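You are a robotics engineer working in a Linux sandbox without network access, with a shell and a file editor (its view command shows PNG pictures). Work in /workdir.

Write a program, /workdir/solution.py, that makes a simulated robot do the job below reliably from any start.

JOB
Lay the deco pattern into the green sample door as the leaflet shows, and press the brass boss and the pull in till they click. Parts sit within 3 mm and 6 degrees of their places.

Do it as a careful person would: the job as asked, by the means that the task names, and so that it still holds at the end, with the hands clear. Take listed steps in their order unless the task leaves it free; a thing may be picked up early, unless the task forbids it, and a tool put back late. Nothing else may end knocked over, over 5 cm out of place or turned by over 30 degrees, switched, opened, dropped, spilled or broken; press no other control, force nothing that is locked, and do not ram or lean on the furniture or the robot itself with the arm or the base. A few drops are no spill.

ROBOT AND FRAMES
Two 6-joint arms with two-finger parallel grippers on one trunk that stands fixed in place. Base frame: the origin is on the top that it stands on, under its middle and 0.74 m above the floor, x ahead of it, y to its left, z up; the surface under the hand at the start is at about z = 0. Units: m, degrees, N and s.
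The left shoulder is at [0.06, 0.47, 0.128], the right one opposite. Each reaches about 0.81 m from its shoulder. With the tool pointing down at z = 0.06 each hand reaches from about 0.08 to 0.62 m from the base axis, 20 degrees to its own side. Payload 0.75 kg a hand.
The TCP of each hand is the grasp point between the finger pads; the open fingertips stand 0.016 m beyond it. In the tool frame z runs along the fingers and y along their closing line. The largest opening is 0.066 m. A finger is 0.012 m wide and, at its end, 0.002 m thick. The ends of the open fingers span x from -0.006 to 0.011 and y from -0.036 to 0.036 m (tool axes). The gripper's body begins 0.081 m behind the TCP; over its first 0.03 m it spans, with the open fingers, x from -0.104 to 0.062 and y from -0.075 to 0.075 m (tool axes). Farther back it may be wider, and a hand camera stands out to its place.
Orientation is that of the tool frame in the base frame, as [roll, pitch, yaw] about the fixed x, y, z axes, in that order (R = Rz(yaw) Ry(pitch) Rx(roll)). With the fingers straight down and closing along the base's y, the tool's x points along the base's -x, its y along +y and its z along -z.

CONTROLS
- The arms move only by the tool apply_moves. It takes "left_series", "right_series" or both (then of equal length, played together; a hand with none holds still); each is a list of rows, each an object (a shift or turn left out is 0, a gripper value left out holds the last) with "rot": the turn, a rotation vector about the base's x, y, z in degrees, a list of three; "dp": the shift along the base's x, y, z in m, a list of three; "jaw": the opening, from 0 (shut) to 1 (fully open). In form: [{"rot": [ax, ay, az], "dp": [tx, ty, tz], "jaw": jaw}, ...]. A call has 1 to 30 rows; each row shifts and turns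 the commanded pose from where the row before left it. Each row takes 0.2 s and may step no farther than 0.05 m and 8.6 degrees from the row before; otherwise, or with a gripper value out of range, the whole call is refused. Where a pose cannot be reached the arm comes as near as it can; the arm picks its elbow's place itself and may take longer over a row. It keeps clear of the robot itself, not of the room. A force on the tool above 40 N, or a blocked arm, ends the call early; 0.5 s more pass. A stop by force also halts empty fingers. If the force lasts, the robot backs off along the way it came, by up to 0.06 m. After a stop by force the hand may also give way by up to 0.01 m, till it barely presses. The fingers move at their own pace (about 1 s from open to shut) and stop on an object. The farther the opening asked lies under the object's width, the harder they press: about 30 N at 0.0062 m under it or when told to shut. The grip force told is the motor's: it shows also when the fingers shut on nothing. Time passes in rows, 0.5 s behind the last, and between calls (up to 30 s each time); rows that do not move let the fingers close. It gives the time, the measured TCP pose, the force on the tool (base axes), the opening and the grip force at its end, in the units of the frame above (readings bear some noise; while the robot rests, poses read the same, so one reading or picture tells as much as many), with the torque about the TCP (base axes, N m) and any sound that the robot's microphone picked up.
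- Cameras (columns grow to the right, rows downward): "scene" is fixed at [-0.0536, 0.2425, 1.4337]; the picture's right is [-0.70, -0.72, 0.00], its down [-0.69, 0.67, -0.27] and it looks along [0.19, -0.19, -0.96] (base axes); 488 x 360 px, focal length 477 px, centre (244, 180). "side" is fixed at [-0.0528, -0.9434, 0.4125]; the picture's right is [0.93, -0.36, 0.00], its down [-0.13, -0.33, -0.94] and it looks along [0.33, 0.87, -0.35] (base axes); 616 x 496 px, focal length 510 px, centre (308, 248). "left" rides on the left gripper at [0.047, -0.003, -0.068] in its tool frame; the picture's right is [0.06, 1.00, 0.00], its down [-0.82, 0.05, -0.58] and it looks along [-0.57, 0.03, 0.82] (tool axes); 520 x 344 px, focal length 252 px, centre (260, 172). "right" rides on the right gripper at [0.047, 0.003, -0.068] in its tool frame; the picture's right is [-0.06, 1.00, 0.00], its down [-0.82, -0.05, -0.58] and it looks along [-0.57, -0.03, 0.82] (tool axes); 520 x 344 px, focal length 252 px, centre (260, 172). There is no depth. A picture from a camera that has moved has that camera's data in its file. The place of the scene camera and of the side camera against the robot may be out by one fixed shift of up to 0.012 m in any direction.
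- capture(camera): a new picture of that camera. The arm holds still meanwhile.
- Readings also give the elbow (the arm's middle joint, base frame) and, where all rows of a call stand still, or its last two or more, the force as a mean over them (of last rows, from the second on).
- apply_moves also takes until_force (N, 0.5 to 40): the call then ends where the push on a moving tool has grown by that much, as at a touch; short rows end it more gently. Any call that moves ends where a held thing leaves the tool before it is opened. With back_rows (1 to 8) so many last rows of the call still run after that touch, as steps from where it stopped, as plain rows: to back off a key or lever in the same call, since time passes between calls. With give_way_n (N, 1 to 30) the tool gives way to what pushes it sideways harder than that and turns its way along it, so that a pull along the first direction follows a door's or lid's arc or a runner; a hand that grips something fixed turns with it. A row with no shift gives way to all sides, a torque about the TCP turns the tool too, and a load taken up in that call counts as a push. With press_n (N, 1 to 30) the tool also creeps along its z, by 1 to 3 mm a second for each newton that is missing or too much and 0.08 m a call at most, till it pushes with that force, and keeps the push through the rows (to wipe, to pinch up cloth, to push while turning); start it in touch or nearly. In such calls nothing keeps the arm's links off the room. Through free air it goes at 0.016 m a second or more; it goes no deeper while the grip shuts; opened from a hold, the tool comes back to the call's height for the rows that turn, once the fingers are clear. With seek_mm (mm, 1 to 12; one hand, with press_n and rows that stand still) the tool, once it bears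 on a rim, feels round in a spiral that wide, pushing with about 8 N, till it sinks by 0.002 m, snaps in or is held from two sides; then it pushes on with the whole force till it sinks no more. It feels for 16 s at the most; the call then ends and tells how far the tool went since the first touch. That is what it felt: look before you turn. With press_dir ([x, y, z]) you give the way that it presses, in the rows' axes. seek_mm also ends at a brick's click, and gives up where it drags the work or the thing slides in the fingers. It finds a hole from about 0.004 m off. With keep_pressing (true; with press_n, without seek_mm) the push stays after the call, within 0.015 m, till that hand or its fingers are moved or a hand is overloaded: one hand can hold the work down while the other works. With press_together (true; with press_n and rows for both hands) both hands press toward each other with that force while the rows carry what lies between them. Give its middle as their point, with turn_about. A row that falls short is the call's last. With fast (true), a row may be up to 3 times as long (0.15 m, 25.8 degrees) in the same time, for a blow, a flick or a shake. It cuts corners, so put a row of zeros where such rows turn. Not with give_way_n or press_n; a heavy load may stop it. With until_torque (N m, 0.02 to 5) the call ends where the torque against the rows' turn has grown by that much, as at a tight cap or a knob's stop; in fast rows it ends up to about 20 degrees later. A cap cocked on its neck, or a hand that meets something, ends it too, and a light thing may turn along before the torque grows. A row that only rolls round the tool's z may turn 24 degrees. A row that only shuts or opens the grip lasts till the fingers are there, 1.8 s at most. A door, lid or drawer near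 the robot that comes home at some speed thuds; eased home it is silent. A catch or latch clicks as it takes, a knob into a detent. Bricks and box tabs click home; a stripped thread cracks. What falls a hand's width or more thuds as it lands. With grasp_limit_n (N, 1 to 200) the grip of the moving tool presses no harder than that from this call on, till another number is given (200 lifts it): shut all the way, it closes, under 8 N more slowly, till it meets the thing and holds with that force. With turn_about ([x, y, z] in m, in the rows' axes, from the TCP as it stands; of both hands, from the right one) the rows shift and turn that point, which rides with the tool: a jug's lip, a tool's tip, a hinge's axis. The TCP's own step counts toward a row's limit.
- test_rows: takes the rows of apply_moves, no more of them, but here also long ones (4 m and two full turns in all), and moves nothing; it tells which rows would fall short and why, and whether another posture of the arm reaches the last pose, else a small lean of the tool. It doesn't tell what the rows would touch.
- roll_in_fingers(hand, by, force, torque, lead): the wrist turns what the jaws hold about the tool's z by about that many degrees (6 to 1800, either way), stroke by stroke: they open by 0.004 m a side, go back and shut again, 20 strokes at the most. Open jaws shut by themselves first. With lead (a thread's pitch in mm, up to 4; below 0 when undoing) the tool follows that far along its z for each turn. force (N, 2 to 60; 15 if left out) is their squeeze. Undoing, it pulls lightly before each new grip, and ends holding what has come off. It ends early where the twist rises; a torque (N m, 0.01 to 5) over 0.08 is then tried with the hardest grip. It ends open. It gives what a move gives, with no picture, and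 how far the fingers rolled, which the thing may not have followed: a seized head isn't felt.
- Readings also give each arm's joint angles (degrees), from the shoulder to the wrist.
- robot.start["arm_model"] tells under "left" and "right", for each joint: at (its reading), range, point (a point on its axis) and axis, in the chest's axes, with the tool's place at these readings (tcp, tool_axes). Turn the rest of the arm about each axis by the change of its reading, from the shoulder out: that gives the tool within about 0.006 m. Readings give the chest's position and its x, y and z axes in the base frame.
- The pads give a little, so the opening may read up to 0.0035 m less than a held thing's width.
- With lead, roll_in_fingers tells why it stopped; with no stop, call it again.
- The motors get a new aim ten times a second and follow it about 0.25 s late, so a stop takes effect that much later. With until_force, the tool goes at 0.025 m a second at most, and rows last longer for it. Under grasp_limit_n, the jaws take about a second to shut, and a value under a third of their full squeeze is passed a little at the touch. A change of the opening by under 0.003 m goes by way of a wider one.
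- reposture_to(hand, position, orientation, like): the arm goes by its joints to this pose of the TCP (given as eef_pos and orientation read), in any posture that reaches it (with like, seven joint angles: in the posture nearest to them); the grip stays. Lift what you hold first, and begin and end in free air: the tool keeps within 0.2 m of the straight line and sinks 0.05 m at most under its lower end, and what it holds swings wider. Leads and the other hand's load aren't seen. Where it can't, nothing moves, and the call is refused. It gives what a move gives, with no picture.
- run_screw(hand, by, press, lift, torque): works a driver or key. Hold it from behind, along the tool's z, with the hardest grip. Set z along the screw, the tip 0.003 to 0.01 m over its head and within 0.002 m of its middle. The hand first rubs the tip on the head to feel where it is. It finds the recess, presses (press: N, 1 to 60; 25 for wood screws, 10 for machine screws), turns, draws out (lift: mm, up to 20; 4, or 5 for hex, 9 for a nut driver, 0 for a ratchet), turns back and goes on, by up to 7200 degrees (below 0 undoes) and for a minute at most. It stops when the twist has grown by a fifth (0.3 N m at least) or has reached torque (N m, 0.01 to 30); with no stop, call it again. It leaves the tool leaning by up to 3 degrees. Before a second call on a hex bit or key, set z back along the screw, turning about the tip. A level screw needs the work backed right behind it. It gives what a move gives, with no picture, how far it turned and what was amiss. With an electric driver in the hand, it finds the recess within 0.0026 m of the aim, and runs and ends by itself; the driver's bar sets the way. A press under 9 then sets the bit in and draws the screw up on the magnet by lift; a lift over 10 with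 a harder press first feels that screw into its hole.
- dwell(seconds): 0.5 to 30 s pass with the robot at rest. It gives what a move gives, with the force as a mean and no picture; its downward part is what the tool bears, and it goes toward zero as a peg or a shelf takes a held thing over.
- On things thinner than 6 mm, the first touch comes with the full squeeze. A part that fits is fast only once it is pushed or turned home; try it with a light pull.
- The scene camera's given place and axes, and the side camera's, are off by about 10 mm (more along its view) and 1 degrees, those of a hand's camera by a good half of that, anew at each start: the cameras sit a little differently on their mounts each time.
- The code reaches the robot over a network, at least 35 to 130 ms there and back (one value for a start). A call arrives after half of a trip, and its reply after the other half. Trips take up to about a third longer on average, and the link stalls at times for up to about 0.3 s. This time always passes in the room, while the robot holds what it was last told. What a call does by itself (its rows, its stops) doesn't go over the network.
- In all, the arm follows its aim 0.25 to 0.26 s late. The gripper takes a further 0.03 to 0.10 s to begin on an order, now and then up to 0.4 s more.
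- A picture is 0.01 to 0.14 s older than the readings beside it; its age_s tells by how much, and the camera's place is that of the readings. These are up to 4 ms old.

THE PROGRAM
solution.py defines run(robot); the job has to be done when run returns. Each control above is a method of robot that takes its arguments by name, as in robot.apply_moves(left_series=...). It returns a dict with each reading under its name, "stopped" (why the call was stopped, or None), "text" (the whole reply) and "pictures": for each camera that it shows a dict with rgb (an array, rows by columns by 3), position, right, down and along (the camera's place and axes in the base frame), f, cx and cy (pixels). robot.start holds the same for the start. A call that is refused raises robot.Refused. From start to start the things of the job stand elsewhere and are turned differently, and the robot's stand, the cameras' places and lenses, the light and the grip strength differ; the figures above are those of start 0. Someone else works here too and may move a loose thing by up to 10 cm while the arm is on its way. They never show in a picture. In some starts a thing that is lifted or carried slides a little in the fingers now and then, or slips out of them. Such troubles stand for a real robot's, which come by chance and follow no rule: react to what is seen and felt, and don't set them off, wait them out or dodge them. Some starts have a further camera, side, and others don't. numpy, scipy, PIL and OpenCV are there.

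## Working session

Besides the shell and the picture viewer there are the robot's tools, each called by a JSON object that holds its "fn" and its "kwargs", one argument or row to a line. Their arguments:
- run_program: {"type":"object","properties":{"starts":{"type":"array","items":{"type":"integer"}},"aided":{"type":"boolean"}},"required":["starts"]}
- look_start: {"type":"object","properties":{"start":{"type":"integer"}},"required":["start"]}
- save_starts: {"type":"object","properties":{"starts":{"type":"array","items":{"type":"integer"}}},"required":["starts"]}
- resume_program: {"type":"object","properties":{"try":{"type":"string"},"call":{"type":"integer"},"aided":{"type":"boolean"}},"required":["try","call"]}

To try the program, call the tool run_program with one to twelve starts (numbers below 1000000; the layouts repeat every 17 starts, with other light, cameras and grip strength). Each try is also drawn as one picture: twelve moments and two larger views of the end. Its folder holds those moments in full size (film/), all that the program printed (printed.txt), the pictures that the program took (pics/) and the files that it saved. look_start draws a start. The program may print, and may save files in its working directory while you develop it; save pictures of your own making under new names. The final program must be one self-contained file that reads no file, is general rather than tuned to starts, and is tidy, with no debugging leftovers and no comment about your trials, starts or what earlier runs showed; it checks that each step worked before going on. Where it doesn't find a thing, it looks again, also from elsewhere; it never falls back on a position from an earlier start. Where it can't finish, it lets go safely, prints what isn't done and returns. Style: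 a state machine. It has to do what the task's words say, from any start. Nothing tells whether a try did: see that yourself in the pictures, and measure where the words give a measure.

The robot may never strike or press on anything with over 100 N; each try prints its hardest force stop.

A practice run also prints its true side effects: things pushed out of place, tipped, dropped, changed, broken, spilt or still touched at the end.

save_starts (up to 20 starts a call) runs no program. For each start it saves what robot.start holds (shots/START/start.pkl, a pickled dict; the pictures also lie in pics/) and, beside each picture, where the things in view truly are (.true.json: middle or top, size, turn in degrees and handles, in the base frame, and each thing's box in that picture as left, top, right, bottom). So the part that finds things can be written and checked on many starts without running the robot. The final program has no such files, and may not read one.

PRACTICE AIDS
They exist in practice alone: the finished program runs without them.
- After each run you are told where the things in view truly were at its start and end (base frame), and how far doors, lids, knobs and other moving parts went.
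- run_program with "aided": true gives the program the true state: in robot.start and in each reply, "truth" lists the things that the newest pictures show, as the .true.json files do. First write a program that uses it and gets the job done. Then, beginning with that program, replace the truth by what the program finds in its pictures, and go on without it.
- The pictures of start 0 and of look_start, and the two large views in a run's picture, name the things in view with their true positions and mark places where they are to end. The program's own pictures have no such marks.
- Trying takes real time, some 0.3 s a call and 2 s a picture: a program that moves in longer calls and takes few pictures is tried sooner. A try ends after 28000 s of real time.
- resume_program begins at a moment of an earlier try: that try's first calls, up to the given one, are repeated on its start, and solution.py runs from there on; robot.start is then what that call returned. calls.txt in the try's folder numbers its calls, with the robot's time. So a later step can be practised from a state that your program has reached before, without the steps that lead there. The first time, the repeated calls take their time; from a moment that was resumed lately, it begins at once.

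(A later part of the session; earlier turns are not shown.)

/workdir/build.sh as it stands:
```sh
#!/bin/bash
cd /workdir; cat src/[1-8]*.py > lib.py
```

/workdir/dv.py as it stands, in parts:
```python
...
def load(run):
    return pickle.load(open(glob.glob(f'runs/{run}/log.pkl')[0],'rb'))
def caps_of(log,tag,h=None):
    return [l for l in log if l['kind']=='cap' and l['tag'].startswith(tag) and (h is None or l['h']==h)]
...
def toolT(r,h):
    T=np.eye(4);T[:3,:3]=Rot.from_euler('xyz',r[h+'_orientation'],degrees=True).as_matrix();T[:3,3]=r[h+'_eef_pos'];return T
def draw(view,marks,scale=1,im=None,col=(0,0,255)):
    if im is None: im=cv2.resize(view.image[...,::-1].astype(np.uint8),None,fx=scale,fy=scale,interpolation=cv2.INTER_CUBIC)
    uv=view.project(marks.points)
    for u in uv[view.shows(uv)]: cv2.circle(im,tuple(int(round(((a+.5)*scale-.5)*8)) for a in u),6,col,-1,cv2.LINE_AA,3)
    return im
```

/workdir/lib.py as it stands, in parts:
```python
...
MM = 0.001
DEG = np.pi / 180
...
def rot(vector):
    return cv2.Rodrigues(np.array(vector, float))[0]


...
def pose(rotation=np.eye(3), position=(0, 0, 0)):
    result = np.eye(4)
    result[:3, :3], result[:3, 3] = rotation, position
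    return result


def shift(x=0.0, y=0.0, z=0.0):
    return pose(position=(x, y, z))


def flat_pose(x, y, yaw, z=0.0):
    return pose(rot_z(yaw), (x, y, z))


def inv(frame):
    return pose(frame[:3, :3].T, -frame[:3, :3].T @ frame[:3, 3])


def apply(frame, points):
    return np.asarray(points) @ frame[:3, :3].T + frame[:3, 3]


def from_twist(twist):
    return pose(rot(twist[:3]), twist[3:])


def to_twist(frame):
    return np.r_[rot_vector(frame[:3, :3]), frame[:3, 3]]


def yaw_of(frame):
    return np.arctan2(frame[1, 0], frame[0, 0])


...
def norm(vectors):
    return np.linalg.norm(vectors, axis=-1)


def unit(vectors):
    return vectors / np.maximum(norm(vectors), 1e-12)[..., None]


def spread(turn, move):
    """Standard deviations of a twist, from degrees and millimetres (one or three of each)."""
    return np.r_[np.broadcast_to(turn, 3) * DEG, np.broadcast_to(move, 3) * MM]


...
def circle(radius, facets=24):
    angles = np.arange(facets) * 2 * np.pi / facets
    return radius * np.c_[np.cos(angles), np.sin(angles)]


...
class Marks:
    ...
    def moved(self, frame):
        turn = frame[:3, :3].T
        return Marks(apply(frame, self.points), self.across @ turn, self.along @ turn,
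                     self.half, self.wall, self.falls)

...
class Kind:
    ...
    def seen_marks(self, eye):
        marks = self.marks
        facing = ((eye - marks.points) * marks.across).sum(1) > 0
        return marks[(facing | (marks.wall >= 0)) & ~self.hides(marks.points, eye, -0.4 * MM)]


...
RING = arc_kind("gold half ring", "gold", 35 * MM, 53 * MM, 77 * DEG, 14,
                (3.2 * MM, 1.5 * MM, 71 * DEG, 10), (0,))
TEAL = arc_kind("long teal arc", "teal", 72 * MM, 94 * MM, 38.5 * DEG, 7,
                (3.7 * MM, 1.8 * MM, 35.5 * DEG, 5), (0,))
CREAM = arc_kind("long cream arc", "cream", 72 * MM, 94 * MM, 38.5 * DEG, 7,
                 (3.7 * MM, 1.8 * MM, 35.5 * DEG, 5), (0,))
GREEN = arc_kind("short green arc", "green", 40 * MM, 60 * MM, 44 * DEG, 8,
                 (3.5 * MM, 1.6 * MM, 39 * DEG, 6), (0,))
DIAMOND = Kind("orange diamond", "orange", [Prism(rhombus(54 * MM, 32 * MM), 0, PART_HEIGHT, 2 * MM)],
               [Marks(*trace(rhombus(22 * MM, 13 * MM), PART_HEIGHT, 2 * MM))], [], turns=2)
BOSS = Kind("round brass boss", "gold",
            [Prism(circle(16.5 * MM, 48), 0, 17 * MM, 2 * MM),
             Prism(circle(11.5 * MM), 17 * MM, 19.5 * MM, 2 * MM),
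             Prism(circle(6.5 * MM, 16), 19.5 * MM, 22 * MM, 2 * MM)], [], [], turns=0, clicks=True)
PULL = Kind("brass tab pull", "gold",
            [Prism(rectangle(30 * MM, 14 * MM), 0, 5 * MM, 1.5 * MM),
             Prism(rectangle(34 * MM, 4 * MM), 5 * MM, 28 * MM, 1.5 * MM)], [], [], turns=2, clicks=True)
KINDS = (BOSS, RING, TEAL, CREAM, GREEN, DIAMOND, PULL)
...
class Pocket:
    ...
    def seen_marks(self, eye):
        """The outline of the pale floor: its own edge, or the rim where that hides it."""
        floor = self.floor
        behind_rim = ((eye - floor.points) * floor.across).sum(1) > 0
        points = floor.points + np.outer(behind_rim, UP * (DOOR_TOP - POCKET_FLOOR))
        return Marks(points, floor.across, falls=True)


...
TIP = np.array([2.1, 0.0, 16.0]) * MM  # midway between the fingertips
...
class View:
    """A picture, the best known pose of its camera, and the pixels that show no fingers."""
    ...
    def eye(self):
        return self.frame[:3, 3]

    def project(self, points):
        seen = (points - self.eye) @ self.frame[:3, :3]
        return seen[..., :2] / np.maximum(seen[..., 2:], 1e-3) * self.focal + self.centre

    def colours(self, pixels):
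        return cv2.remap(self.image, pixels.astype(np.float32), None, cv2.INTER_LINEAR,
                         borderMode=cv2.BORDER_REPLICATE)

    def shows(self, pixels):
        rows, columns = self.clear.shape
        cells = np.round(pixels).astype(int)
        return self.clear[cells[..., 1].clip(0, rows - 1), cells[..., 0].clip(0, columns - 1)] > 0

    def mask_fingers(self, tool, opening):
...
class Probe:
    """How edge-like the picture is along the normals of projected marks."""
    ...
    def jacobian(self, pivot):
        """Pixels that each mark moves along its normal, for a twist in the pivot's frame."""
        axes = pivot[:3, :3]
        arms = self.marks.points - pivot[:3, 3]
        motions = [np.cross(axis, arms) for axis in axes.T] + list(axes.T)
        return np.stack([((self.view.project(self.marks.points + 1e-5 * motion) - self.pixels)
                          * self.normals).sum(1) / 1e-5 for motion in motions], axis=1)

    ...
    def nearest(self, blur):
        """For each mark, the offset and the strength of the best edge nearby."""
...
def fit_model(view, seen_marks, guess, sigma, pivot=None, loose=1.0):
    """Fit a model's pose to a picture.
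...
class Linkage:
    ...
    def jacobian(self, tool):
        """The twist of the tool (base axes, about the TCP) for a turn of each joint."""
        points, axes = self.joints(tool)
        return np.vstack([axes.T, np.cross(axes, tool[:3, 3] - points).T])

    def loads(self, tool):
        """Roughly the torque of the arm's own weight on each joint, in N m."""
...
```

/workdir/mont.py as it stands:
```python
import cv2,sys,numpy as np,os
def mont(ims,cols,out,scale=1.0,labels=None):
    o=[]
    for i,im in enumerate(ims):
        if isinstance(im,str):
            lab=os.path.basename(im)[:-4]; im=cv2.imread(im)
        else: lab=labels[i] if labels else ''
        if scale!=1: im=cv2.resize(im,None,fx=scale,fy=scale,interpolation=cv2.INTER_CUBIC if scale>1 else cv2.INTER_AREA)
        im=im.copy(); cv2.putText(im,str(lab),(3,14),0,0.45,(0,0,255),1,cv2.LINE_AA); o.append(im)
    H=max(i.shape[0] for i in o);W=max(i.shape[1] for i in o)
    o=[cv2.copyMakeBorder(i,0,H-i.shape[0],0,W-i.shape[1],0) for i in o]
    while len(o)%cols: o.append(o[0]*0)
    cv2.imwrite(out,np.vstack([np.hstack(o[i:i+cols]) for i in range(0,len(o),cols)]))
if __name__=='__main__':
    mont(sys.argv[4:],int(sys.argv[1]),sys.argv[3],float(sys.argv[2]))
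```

```bash
cd /workdir; cat >> src/40_kin.py <<'EOF'

class Calibration:
    """How an arm's true pose departs from its readings, learnt from views of the door."""

    # joint offsets, give of shoulder and elbow per N m, the camera's seat on the hand
    PRIOR = np.r_[np.array([0.7, 1.2, 1.2, 2.5, 2.5, 3.0, 0.1, 0.1]) * DEG,
                  spread(0.35, [0.5, 0.5, 0.8])]

    def __init__(self, linkage, mount):
        self.linkage, self.first_mount = linkage, mount
        self.values = np.zeros(len(self.PRIOR))
        self.sightings = []

    def true_tool(self, reading, values=None):
        values = self.values if values is None else values
        offsets = values[:6].copy()
        offsets[1:3] += values[6:8] * self.linkage.loads(reading)[1:3]
        twist = self.linkage.jacobian(reading) @ offsets
        return pose(rot(twist[:3]) @ reading[:3, :3], reading[:3, 3] + twist[3:])

    def reading_for(self, tool):
        reading = tool
        for _ in range(3):
            reading = tool @ inv(self.true_tool(reading)) @ reading
        return reading

    def mount(self, values=None):
        twist = (self.values if values is None else values)[8:]
        return shift(*TIP) @ from_twist(twist) @ shift(*-TIP) @ self.first_mount

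    def learn(self, reading, door_in_camera, door):
        """Take in one more sighting; gives the door's pose that suits them all."""
        self.sightings.append((reading, door_in_camera))

        def misses(x):
            values, place = x[3:], flat_pose(*x[:3])
            result = [values / self.PRIOR, (x[:3] - start) / 0.1]
            for tool, seen in self.sightings:
                found = self.true_tool(tool, values) @ self.mount(values) @ seen
                miss = to_twist(inv(place) @ found) / spread(0.4, [2, 2, 1.5])
                result.append(miss / (1 + (miss ** 2).mean() / 9) ** 0.25)
            return np.concatenate(result)

        start = np.array([*door[:2, 3], yaw_of(door)])
        x = np.r_[start, self.values]
        for _ in range(3):
            now = misses(x)
            slopes = np.array([(misses(x + 1e-5 * axis) - now) / 1e-5 for axis in np.eye(len(x))])
            x = x - np.linalg.lstsq(slopes.T, now, rcond=None)[0]
        self.values = x[3:]
        return flat_pose(*x[:3])

EOF
./build.sh; cat > t5.py <<'EOF'
from dv import *
from lib import *
out=pickle.load(open('cal0.pkl','rb'));cals={}
for key,obs in out.items():
    T,Tt,f,dirs,D,M,K=obs[0];C=Calibration(K,M);door=D
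    for T,Tt,f,dirs,D,M,K in obs: door=C.learn(T,inv(T@M)@f.frame,door)
    E=np.array([to_twist(inv(door)@C.true_tool(T)@C.mount()@inv(T@M)@f.frame)/spread(1,1) for T,Tt,f,*_ in obs])
    print(key,((door[:2,3]-D[:2,3])/MM).round(1),round(yaw_of(door)/DEG,1),'rms',np.sqrt((E**2).mean(0)).round(1),(C.values[:8]/DEG).round(1))
    cals[key]=(C,D@inv(door))
pickle.dump(cals,open('cals.pkl','wb'))
NAME={k.name:k for k in KINDS}
def true_frame(t):
    k=NAME[t['name']];yaw=t['yaw']*DEG+(np.pi/2 if k is DIAMOND else 0)
    c=(k.outline.max(0)+k.outline.min(0))/2
    return flat_pose(*t['centre'][:2],yaw)@shift(*-c)
fits=[]
for s in (1,4,6,11):
    st,log=load(f'005_start{s}')
    for l in caps_of(log,'part'):
        h=l['h'];C,W=cals[(s,h)];T=W@C.true_tool(toolT(l['r'],h));v=View(l['r']['pictures'][h],T@C.mount());v.mask_fingers(T,0.066)
        k=NAME[l['tag'][5:]];t=min([t for t in l['r']['truth'] if t['name']==k.name],key=lambda t:norm(t['centre'][:2]-T[:2,3]))
        G=true_frame(t)
        fs=[fit_model(v,k.seen_marks,G@flat_pose(0,0,0)@shift(*(k.outline.max(0)+k.outline.min(0))/2)@flat_pose(0,0,a)@shift(*-(k.outline.max(0)+k.outline.min(0))/2),spread([.5,.5,2],[4,4,2])) for a in (0,np.pi)]
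        f=max(fs,key=lambda f:f.quality)
        fits.append((k.name,v,f,T))
        if T[2,3]<0.09: print(s,h,k.name[-10:],[round(g.quality,2) for g in fs],f.count,(to_twist(inv(G)@f.frame)/spread(1,1)).round(1))
pickle.dump(fits,open('pfits.pkl','wb'))
EOF
python3 t5.py
```

```text
(1, 'left') [-18.3 -11.6] -1.5 rms [0.1 0.1 0.1 0.9 0.5 0.3] [-0.  -0.5 -0.1 -5.3  1.5  2.3  0.  -0. ]
(1, 'right') [ 3.5 -4.8] -0.2 rms [0.1 0.2 1.2 1.  0.9 0.4] [-0.   0.1  0.1 -2.3  0.7  1.2  0.   0. ]
(4, 'left') [4.5 4.6] 0.7 rms [0.1 0.1 0.  0.7 0.8 0.5] [ 0.  -0.1 -0.1  2.3  0.6 -1.3  0.  -0. ]
(4, 'right') [ 3.1 -1.9] -0.3 rms [0.1 0.1 0.  0.8 0.6 0.3] [ 0.  -0.3  0.1 -0.7 -0.4 -0.9  0.  -0. ]
(6, 'left') [17.3 15.1] 1.6 rms [0.2 0.3 0.1 0.9 1.  0.6] [ 0.   0.2 -0.1  6.7 -0.1 -0.5  0.  -0. ]
(6, 'right') [-1.1  8.2] 1.0 rms [0.  0.1 0.1 0.8 0.8 0.3] [ 0.  -0.3 -0.1  3.6 -1.3  2.   0.  -0. ]
(11, 'left') [-5.7 -2.3] -0.3 rms [0.1 0.1 0.1 0.6 0.8 0.4] [-0.  -0.1  0.  -0.8  1.1  1.8 -0.  -0. ]
(11, 'right') [1.9 2.3] 0.5 rms [0.1 0.2 0.1 0.6 0.6 0.7] [ 0.   0.1  0.4  0.7 -2.   2.6 -0.   0. ]
1 left brass boss [0.75, 0.76] 148 [ -0.2   0.  179.9  -4.5   0.4  -0.3]
1 left g teal arc [0.8, 0.26] 181 [-0.1  0.1 -1.1 -2.  -0.1  0.9]
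1 left  cream arc [0.81, 0.25] 182 [-0.2 -0.  -0.6 -1.  -0.9 -0.1]
1 left  green arc [0.86, 0.35] 147 [ 0.  -0.1  0.5  0.5  0.8  1.7]
1 right s tab pull [0.76, 0.77] 137 [  -0.    -1.7 -179.8    1.5   -1.6    0.7]
1 right g teal arc [0.8, 0.25] 191 [-0.2 -0.1 -0.2  1.1 -2.2 -1.5]
1 right  green arc [0.78, 0.3] 148 [-0.1 -0.1  0.   0.9  2.4 -1.9]
1 right ge diamond [0.76, 0.75] 108 [-0.2 -0.2 -0.3 -0.1 -3.8 -2.8]
4 left brass boss [0.71, 0.7] 150 [-0.   0.1 -0.   1.8  1.1 -1.4]
4 left  half ring [0.78, 0.18] 231 [-0.   0.   0.3 -0.3 -0.9  0.5]
4 left  cream arc [0.85, 0.27] 205 [-0.2  0.2 -0.4 -0.4 -0.1  0.4]
4 left  green arc [0.84, 0.28] 150 [-0.1  0.   0.1  1.2 -0.2 -0.3]
4 right s tab pull [0.61, 0.64] 125 [ 1.000e-01  0.000e+00  1.799e+02 -1.900e+00 -3.000e-01  2.100e+00]
4 right  half ring [0.75, 0.2] 222 [-0.   0.  -0.2  1.2  0.4  1.7]
4 right g teal arc [0.88, 0.3] 194 [-0.1 -0.  -0.2  2.   0.2 -0.4]
4 right  green arc [0.74, 0.33] 149 [-0.  -0.  -0.6  1.6  0.2 -0.8]
6 left g teal arc [0.77, 0.27] 195 [-0.1  0.2 -0.4  0.7 -2.5 -2.5]
6 left  green arc [0.79, 0.29] 143 [ 0.  -0.1 -0.1  0.4  2.3 -0.1]
6 left ge diamond [0.69, 0.69] 98 [-1.000e-01 -2.000e-01 -1.797e+02  7.000e-01  2.200e+00  2.000e-01]
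6 right  half ring [0.68, 0.13] 230 [0.  0.1 0.9 1.3 0.7 0.5]
6 right g teal arc [0.8, 0.21] 211 [-0.1 -0.1 -0.1  1.5 -0.2  0.2]
6 right  cream arc [0.8, 0.23] 204 [-0.2  0.3  0.2 -1.8  0.4  1.3]
6 right  green arc [0.72, 0.25] 151 [-0.  -0.1 -0.3  1.4 -0.3 -0.4]
11 left brass boss [0.71, 0.72] 149 [ 3.0e-01  1.0e-01  1.8e+02  1.3e+00  3.0e-01 -2.1e+00]
11 left g teal arc [0.8, 0.22] 182 [-0.1 -0.1 -1.  -0.6 -1.  -0.2]
11 left  cream arc [0.85, 0.22] 192 [-0.2  0.1  0.5 -1.6 -0.4  0.2]
11 left ge diamond [0.77, 0.77] 108 [0.000e+00 1.000e-01 1.794e+02 1.300e+00 6.000e-01 4.000e-01]
11 right  half ring [0.79, 0.24] 190 [-0.2  0.1  2.5 -1.6 -5.6 -1.1]
11 right g teal arc [0.83, 0.25] 184 [-0.3 -0.   0.4 -1.7  0.7 -1.9]
11 right  cream arc [0.79, 0.23] 175 [-0.2 -0.1  0.3  0.4  0.9 -1.2]
11 right  green arc [0.81, 0.25] 151 [-0.1  0.   0.2  2.8 -3.2 -1.8]
```

```bash
cd /workdir; python3 - <<'EOF'
import re
s=open('src/40_kin.py').read()
s=s.replace("np.array([0.7, 1.2, 1.2, 2.5, 2.5, 3.0, 0.1, 0.1])","np.array([1.5, 1.2, 1.2, 3.5, 2.5, 3.0, 0.1, 0.1])")
s=s.replace("""                found = self.true_tool(tool, values) @ self.mount(values) @ seen
                miss = to_twist(inv(place) @ found) / spread(0.4, [2, 2, 1.5])
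                result.append(miss / (1 + (miss ** 2).mean() / 9) ** 0.25)
""","""                true = self.true_tool(tool, values)
                miss = to_twist(inv(place) @ true @ self.mount(values) @ seen)
                miss /= spread(0.3, [1.5, 1.5, 1])
                result.append(miss / (1 + (miss ** 2).mean() / 3) ** 0.35)
                result.append((true[:2, 3] - tool[:2, 3]) / (15 * MM))
""")
open('src/40_kin.py','w').write(s)
EOF
./build.sh; python3 t5.py | head -8; cat > t6.py <<'EOF'
from dv import *
from lib import *
fits=pickle.load(open('pfits.pkl','rb'));NAME={k.name:k for k in KINDS};ims=[]
res=0.0002
for k in (RING,TEAL,GREEN,DIAMOND):
    xs,ys=np.meshgrid(np.arange(-0.064,0.064,res),np.arange(0.02,-0.04,-res));acc=0;w=0
    for n,v,f,T in fits:
        if n!=k.name or T[2,3]>0.09:continue
        for sx in (1,-1):
            uv=v.project(apply(f.frame,np.dstack([sx*xs,ys,0*xs+k.height])));ok=(v.shows(uv)*(sx*xs*np.sign(apply(inv(f.frame),v.eye)[0])>-0.01))[...,None]
            acc=acc+v.colours(uv)*ok;w=w+ok
    im=(acc/np.maximum(w,1))[...,::-1].clip(0,255).astype(np.uint8).copy()
    for p in k.marks.points[(k.marks.points[:,2]>0.01)&(k.marks.points[:,0]>0)]: cv2.circle(im,(int(round((p[0]+.064)/res*8)),int(round((.02-p[1])/res*8))),8,(0,0,255),-1,cv2.LINE_AA,3)
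    ims.append(im)
    if k is not DIAMOND:
        g=(acc/np.maximum(w,1));g=g[...,0]-(0 if k is RING else g[...,2]);g=g.astype(np.float32)*(-1 if k is RING else 1)
        for sgn in(-1,1):
            o=[]
            for a in np.arange(0,{RING:76,TEAL:38,GREEN:44}[k],{RING:3,TEAL:1.5,GREEN:2}[k])*DEG:
                r=k.middle+sgn*np.arange(1,6.2,.05)*MM;pr=cv2.remap(g,((r*np.sin(a)+.064)/res).astype(np.float32)[None],((.02-(r*np.cos(a)-k.middle))/res).astype(np.float32)[None],cv2.INTER_LINEAR)[0]
                m=pr>(pr.max()+pr.min())/2;o.append(round(float((r[m].mean()-k.middle)/MM),2))
                if a==0:wd=m.sum()*.05
            print(k.name,round(wd,2),o)
mont(ims,2,'v/a.png')
ims=[]
for n,v,f,T in fits:
    k=NAME[n]
    if k in(BOSS,PULL) and T[2,3]<0.09:
        c=v.project(apply(f.frame,[0,0,.012])).astype(int);mk=k.seen_marks(apply(inv(f.frame),v.eye)).moved(f.frame)
        for m in(mk[:0],mk): ims.append(draw(v,m,3)[(c[1]-50)*3:(c[1]+50)*3,(c[0]-45)*3:(c[0]+45)*3])
mont(ims,5,'v/b.png')
EOF
python3 t6.py
```

```text
(1, 'left') [1167.4  349.9] -1.4 rms [3.0000e-01 6.0000e-01 3.8000e+00 1.1842e+03 3.9340e+02 4.8000e+00] [ 0.3  0.2  0.1 -5.   0.9  6.4  0.   0. ]
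(1, 'right') [  815.9 -1049.4] 2.6 rms [   5.7    4.6    4.5  809.5 1119.8   20.9] [ 0.  -0.3 -0.2  3.4 -1.  -6.2 -0.  -0. ]
(4, 'left') [-1055.  -1073.8] 0.9 rms [   1.8    2.     4.3 1095.6 1074.7    7.2] [-0.3  0.3  0.1  4.2  0.7 -6.3  0.   0. ]
(4, 'right') [ 1.1 -1.2] -0.0 rms [0.1 0.1 0.  0.7 0.6 0.3] [ 0.2 -0.4  0.1 -0.7 -0.4 -0.9  0.  -0. ]
(6, 'left') [749.6 650.3] -1.9 rms [  6.9   8.4   5.7 811.9 710.8  40.6] [-0.7 -0.6 -0.3 -2.7 -0.9  7.7 -0.  -0. ]
(6, 'right') [  185.  -1102.6] 4.8 rms [2.3000e+00 1.3000e+00 5.0000e-01 9.0900e+01 1.1364e+03 9.9000e+00] [-0.4 -0.8 -0.6  3.5 -2.5 -2.7 -0.  -0. ]
(11, 'left') [1141.1 -426.9] -0.9 rms [   1.5    2.9    3.5 1182.9  411.9   10.5] [-0.4  0.8  0.5 -1.7  2.6  5.6  0.   0. ]
(11, 'right') [1303.2  352.8] 6.1 rms [   2.6    4.6    6.1 1406.7  216.7   18.7] [ 0.5  0.5  0.3  2.1  1.7 -8.7  0.   0. ]
gold half ring 1.45 [-3.65, -3.58, -3.43, -3.58, -3.55, -3.5, -3.43, -3.53, -3.53, -3.45, -3.43, -3.43, -3.48, -3.27, -3.33, -3.43, -3.33, -3.18, -3.28, -3.28, -3.18, -3.08, -3.15, -3.15, -2.97, -5.62]
gold half ring 1.45 [3.5, 3.55, 3.6, 3.53, 3.48, 3.53, 3.67, 3.53, 3.57, 3.67, 3.7, 3.6, 3.67, 3.83, 3.75, 3.67, 3.78, 3.98, 3.83, 3.83, 3.93, 4.1, 3.9, 3.95, 4.15, 3.04]
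long teal arc 2.0 [-4.03, -3.98, -3.85, -3.72, -3.72, -3.9, -4.05, -4.03, -4.03, -3.98, -3.8, -3.82, -3.9, -4.0, -4.0, -3.95, -3.88, -3.72, -3.75, -3.85, -3.95, -3.98, -3.93, -3.82, -4.23, -3.55]
long teal arc 1.9 [3.13, 3.13, 3.2, 3.35, 3.35, 3.15, 3.08, 3.08, 3.08, 3.15, 3.3, 3.3, 3.17, 3.05, 3.05, 3.1, 3.17, 3.3, 3.33, 3.2, 3.13, 3.1, 1.9, nan, nan, nan]
short green arc 2.0 [-4.03, -3.98, -3.93, -3.83, -3.95, -4.0, -4.0, -3.93, -3.83, -3.82, -3.88, -3.95, -3.88, -3.85, -3.7, -3.7, -3.75, -3.77, -3.75, -3.67, -3.55, -3.5]
short green arc 2.0 [3.08, 3.13, 3.23, 3.3, 3.23, 3.17, 3.2, 3.2, 3.28, 3.35, 3.3, 3.22, 3.22, 3.33, 3.47, 3.58, 3.4, 3.35, 3.38, 3.45, 3.63, 3.78]/workdir/t6.py:21: RuntimeWarning: Mean of empty slice.
  m=pr>(pr.max()+pr.min())/2;o.append(round(float((r[m].mean()-k.middle)/MM),2))
numpy/_core/_methods.py:144: RuntimeWarning: invalid value encountered in scalar divide
  ret = ret.dtype.type(ret / rcount)
Traceback (most recent call last):
  File "/workdir/t6.py", line 31, in <module>
    mont(ims,5,'v/b.png')
    ~~~~^^^^^^^^^^^^^^^^^
  File "/workdir/mont.py", line 9, in mont
    im=im.copy(); cv2.putText(im,str(lab),(3,14),0,0.45,(0,0,255),1,cv2.LINE_AA); o.append(im)
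                  ~~~~~~~~~~~^^^^^^^^^^^^^^^^^^^^^^^^^^^^^^^^^^^^^^^^^^^^^^^^^^^
cv2.error: OpenCV(4.12.0) :-1: error: (-5:Bad argument) in function 'putText'
> Overload resolution failed:
>  - Layout of the output array img is incompatible with cv::Mat
>  - Expected Ptr<cv::UMat> for argument 'img'
```

View /workdir/v/a.png

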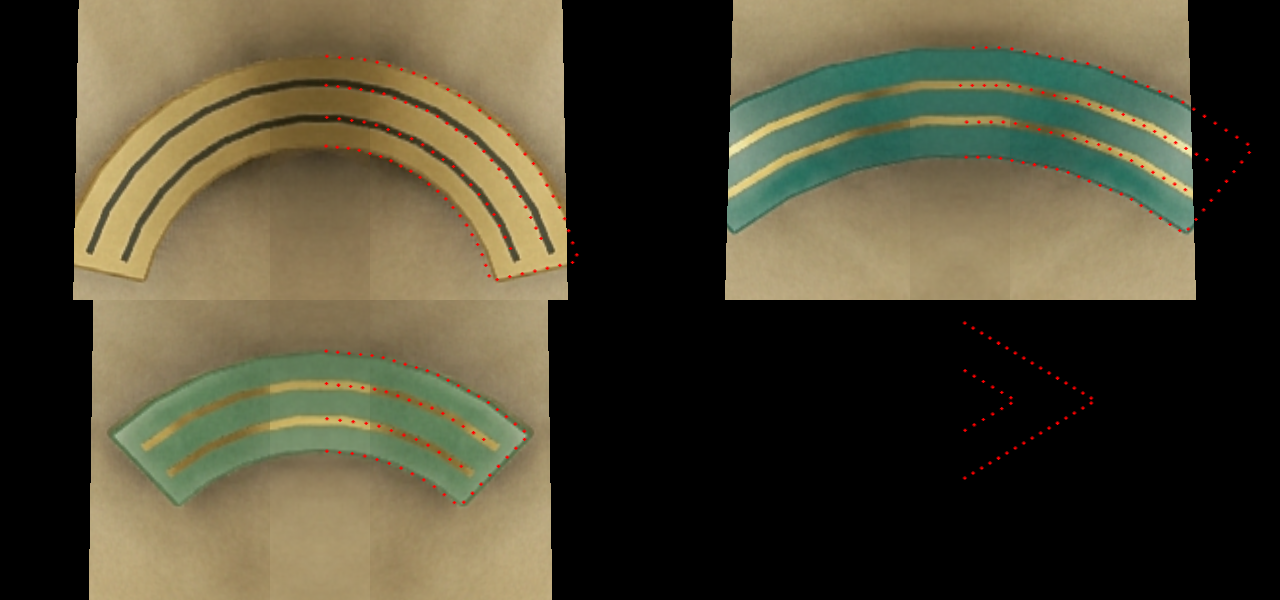

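View /workdir/v/b.png

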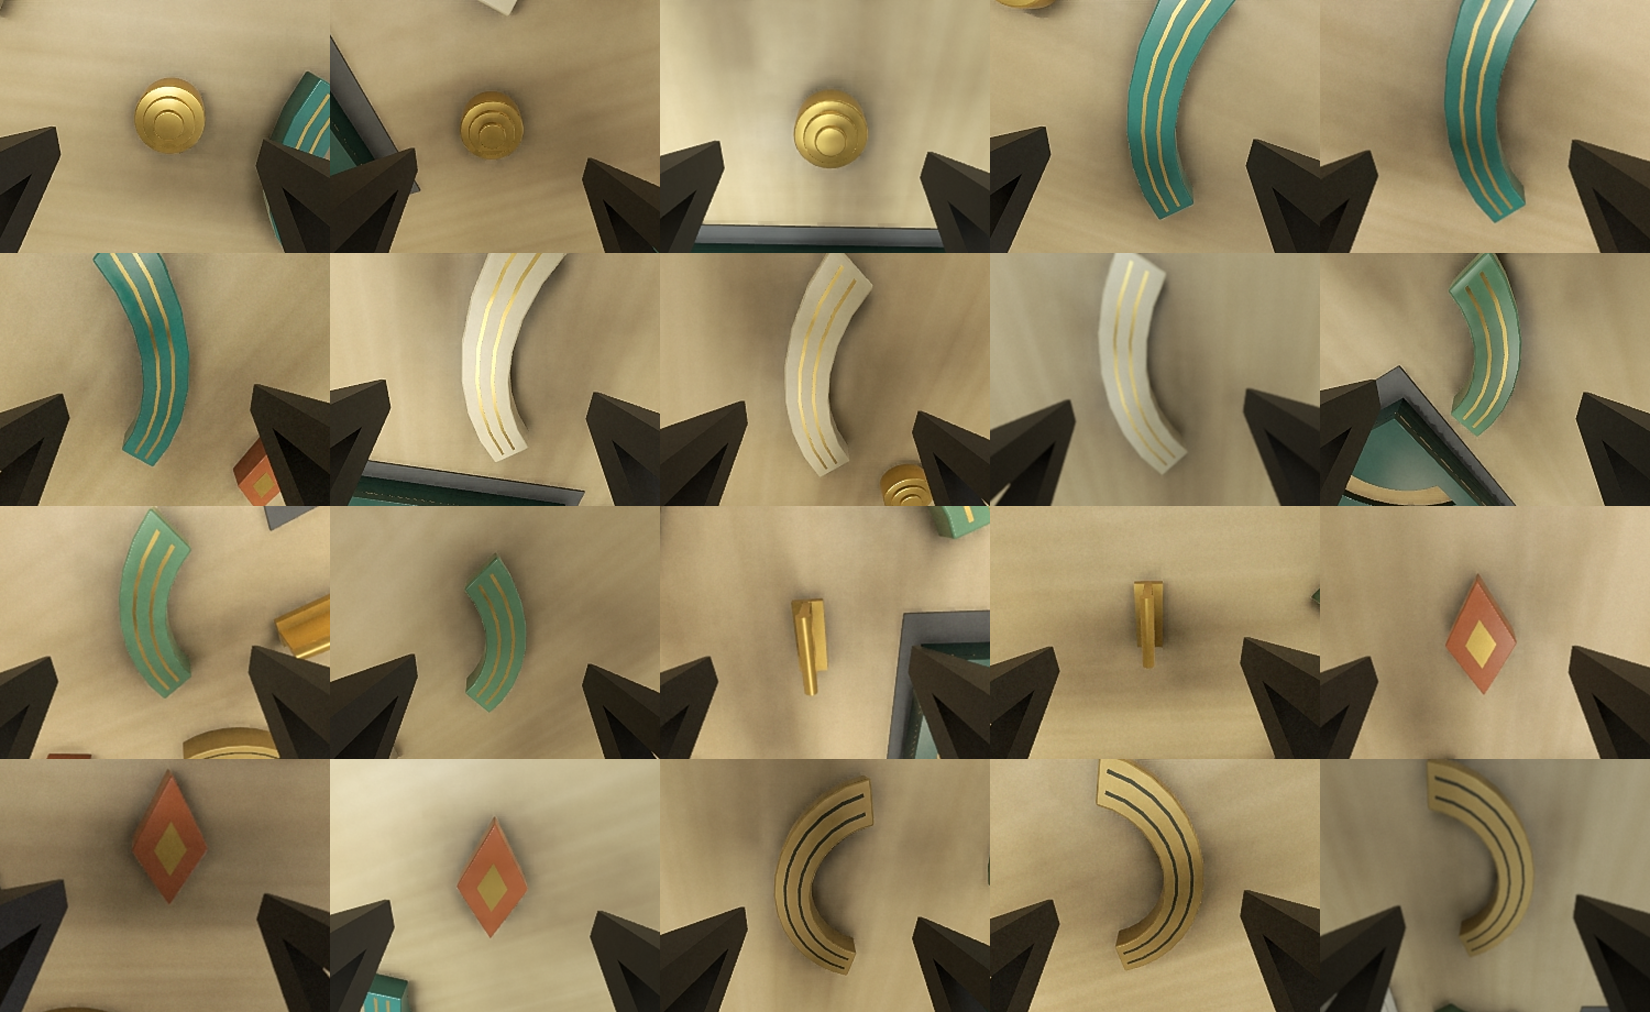

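```bash
cd /workdir; python3 - <<'EOF'
s=open('src/40_kin.py').read()
i=s.index("    def learn(")
s=s[:i]+'''    def learn(self, reading, door_in_camera, door):
        """Take in one more sighting; gives the door's pose that suits them all."""
        self.sightings.append((reading, door_in_camera))

        def misses(x):
            rows = []
            for tool, seen in self.sightings:
                true = self.true_tool(tool, x[3:])
                miss = to_twist(inv(flat_pose(*x[:3])) @ true @ self.mount(x[3:]) @ seen)
                rows.append(np.r_[miss / spread(0.3, [1.5, 1.5, 1]),
                                  (true[:2, 3] - tool[:2, 3]) / (15 * MM)])
            return np.array(rows)

        x = np.r_[door[:2, 3], yaw_of(door), self.values]
        prior = np.diag(np.r_[0, 0, 0, 1 / self.PRIOR])
        for turn in range(4):
            now = misses(x)
            trust = (1 + (now[:, :6] ** 2).mean(1, keepdims=True) * (turn > 0)) ** -0.5
            slopes = [(trust * (misses(x + 1e-5 * axis) - now) / 1e-5).ravel()
                      for axis in np.eye(len(x))]
            x = x - np.linalg.lstsq(np.vstack([np.transpose(slopes), prior]),
                                    np.r_[(trust * now).ravel(), prior @ x], rcond=None)[0]
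        self.values = x[3:]
        return flat_pose(*x[:3])

'''
open('src/40_kin.py','w').write(s)
s=open('src/20_shapes.py').read()
s=s.replace("(3.2 * MM, 1.5 * MM, 71 * DEG, 10)","(3.6 * MM, 1.5 * MM, 72 * DEG, 10)").replace("(3.7 * MM, 1.8 * MM, 35.5 * DEG, 5)","(3.65 * MM, 2.0 * MM, 35.5 * DEG, 5)").replace("(3.5 * MM, 1.6 * MM, 39 * DEG, 6)","(3.6 * MM, 2.0 * MM, 39 * DEG, 6)")
open('src/20_shapes.py','w').write(s)
EOF
./build.sh; python3 t5.py > o.txt; head -8 o.txt; cat > t7.py <<'EOF'
from dv import *
from lib import *
np.set_printoptions(suppress=True,linewidth=200)
fits=pickle.load(open('pfits.pkl','rb'));NAME={k.name:k for k in KINDS}
img=np.full((1000,1500,3),255,np.uint8)
for row,ks in enumerate(((RING,),(TEAL,CREAM),(GREEN,))):
    k=ks[0];span={RING:80,TEAL:40,GREEN:46}[k]
    for c in range(4):
        y0=row*330+c*80+45;cv2.line(img,(0,y0),(1500,y0),(190,190,190))
    for a in range(-span//5*5,span+1,5):cv2.line(img,(int(750+a/span*740),row*330+5),(int(750+a/span*740),row*330+325),(225,225,225) if a%10 else (170,170,170))
    ends=[]
    for n,v,f,T in fits:
        if NAME[n] not in ks or T[2,3]>0.09:continue
        m0=k.seen_marks(apply(inv(f.frame),v.eye));m0=m0[m0.wall>=0];m=m0.moved(f.frame);p=Probe(v,m,3);o,s=p.nearest(1.5)
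        sc=((v.project(m.points+1e-4*m.across)-p.pixels)*p.normals).sum(1)/0.1
        q=m0.points[:,:2]+m0.across[:,:2]*(o/sc*MM)[:,None]+[0,k.middle];r=(norm(q)-k.middle)/MM;a=np.arctan2(q[:,0],q[:,1])/DEG*np.sign(apply(inv(f.frame),v.eye)[0])
        radial=abs((unit(q)*m0.across[:,:2]).sum(1))>.8;ends+=list((o/sc)[~radial&(s>.4)&(a>0)]);w=k.outline[:,1].max()/MM
        hw={RING:9,TEAL:11,GREEN:10}[k]
        for rr,aa,ss,ra,nz in zip(r,a,s,radial,p.noise):
            if ss<.4 or not ra:continue
            ref=[hw,3.6,-3.6,-hw];c=int(np.argmin(abs(rr-np.array(ref))))
            cv2.circle(img,(int(750+aa/span*740),int(row*330+c*80+45-(rr-ref[c])*40)),1,(0,0,255) if nz>.55 else (255,0,0),-1)
    print(k.name,'near end',np.median(ends).round(2))
cv2.imwrite('v/a.png',cv2.resize(img,None,fx=.8,fy=.8,interpolation=cv2.INTER_AREA))
ims=[]
for n,v,f,T in fits:
    k=NAME[n]
    if k in(BOSS,PULL,DIAMOND) and T[2,3]<0.09:
        c=v.project(apply(f.frame,[0,0,.012])).astype(int);mk=k.seen_marks(apply(inv(f.frame),v.eye)).moved(f.frame)
        ims.append(draw(v,mk,3)[(c[1]-55)*3:(c[1]+55)*3,(c[0]-45)*3:(c[0]+45)*3])
mont(ims,4,'v/b.png')
EOF
python3 t7.py
```

```text
(1, 'left') [-4.5 -4.9] 0.2 rms [0.1 0.1 0.1 0.8 0.4 0.3] [ 1.7 -0.4 -0.2 -5.3  1.5  2.3  0.  -0. ]
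(1, 'right') [-2.3 -1.6] 0.3 rms [0.1 0.1 1.3 1.  1.  0.4] [ 0.7  0.2 -0.  -2.4  0.8  1.2  0.  -0. ]
(4, 'left') [-2.   1.2] -0.1 rms [0.1 0.1 0.  0.6 0.7 0.4] [-0.8 -0.1 -0.1  2.4  0.6 -1.3  0.  -0. ]
(4, 'right') [ 1.2 -1.2] -0.1 rms [0.1 0.1 0.  0.7 0.6 0.3] [ 0.2 -0.4  0.1 -0.7 -0.4 -0.9  0.  -0. ]
(6, 'left') [-0.4  7.3] -0.2 rms [0.2 0.3 0.1 0.8 1.  0.6] [-1.8  0.2 -0.1  6.7 -0.3 -0.5  0.  -0. ]
(6, 'right') [6.2 3.1] -0.2 rms [0.  0.1 0.1 0.7 0.6 0.3] [-1.1 -0.4 -0.   3.5 -1.4  2.   0.  -0. ]
(11, 'left') [-3.6 -1.6] -0.1 rms [0.1 0.1 0.  0.6 0.8 0.4] [ 0.3 -0.  -0.1 -0.7  1.1  1.8 -0.  -0. ]
(11, 'right') [3.9 1.2] 0.3 rms [0.1 0.2 0.1 0.6 0.6 0.7] [-0.2 -0.1  0.4  0.8 -2.   2.6 -0.   0. ]
gold half ring near end -0.03
long teal arc near end 0.03
short green arc near end 0.0
```

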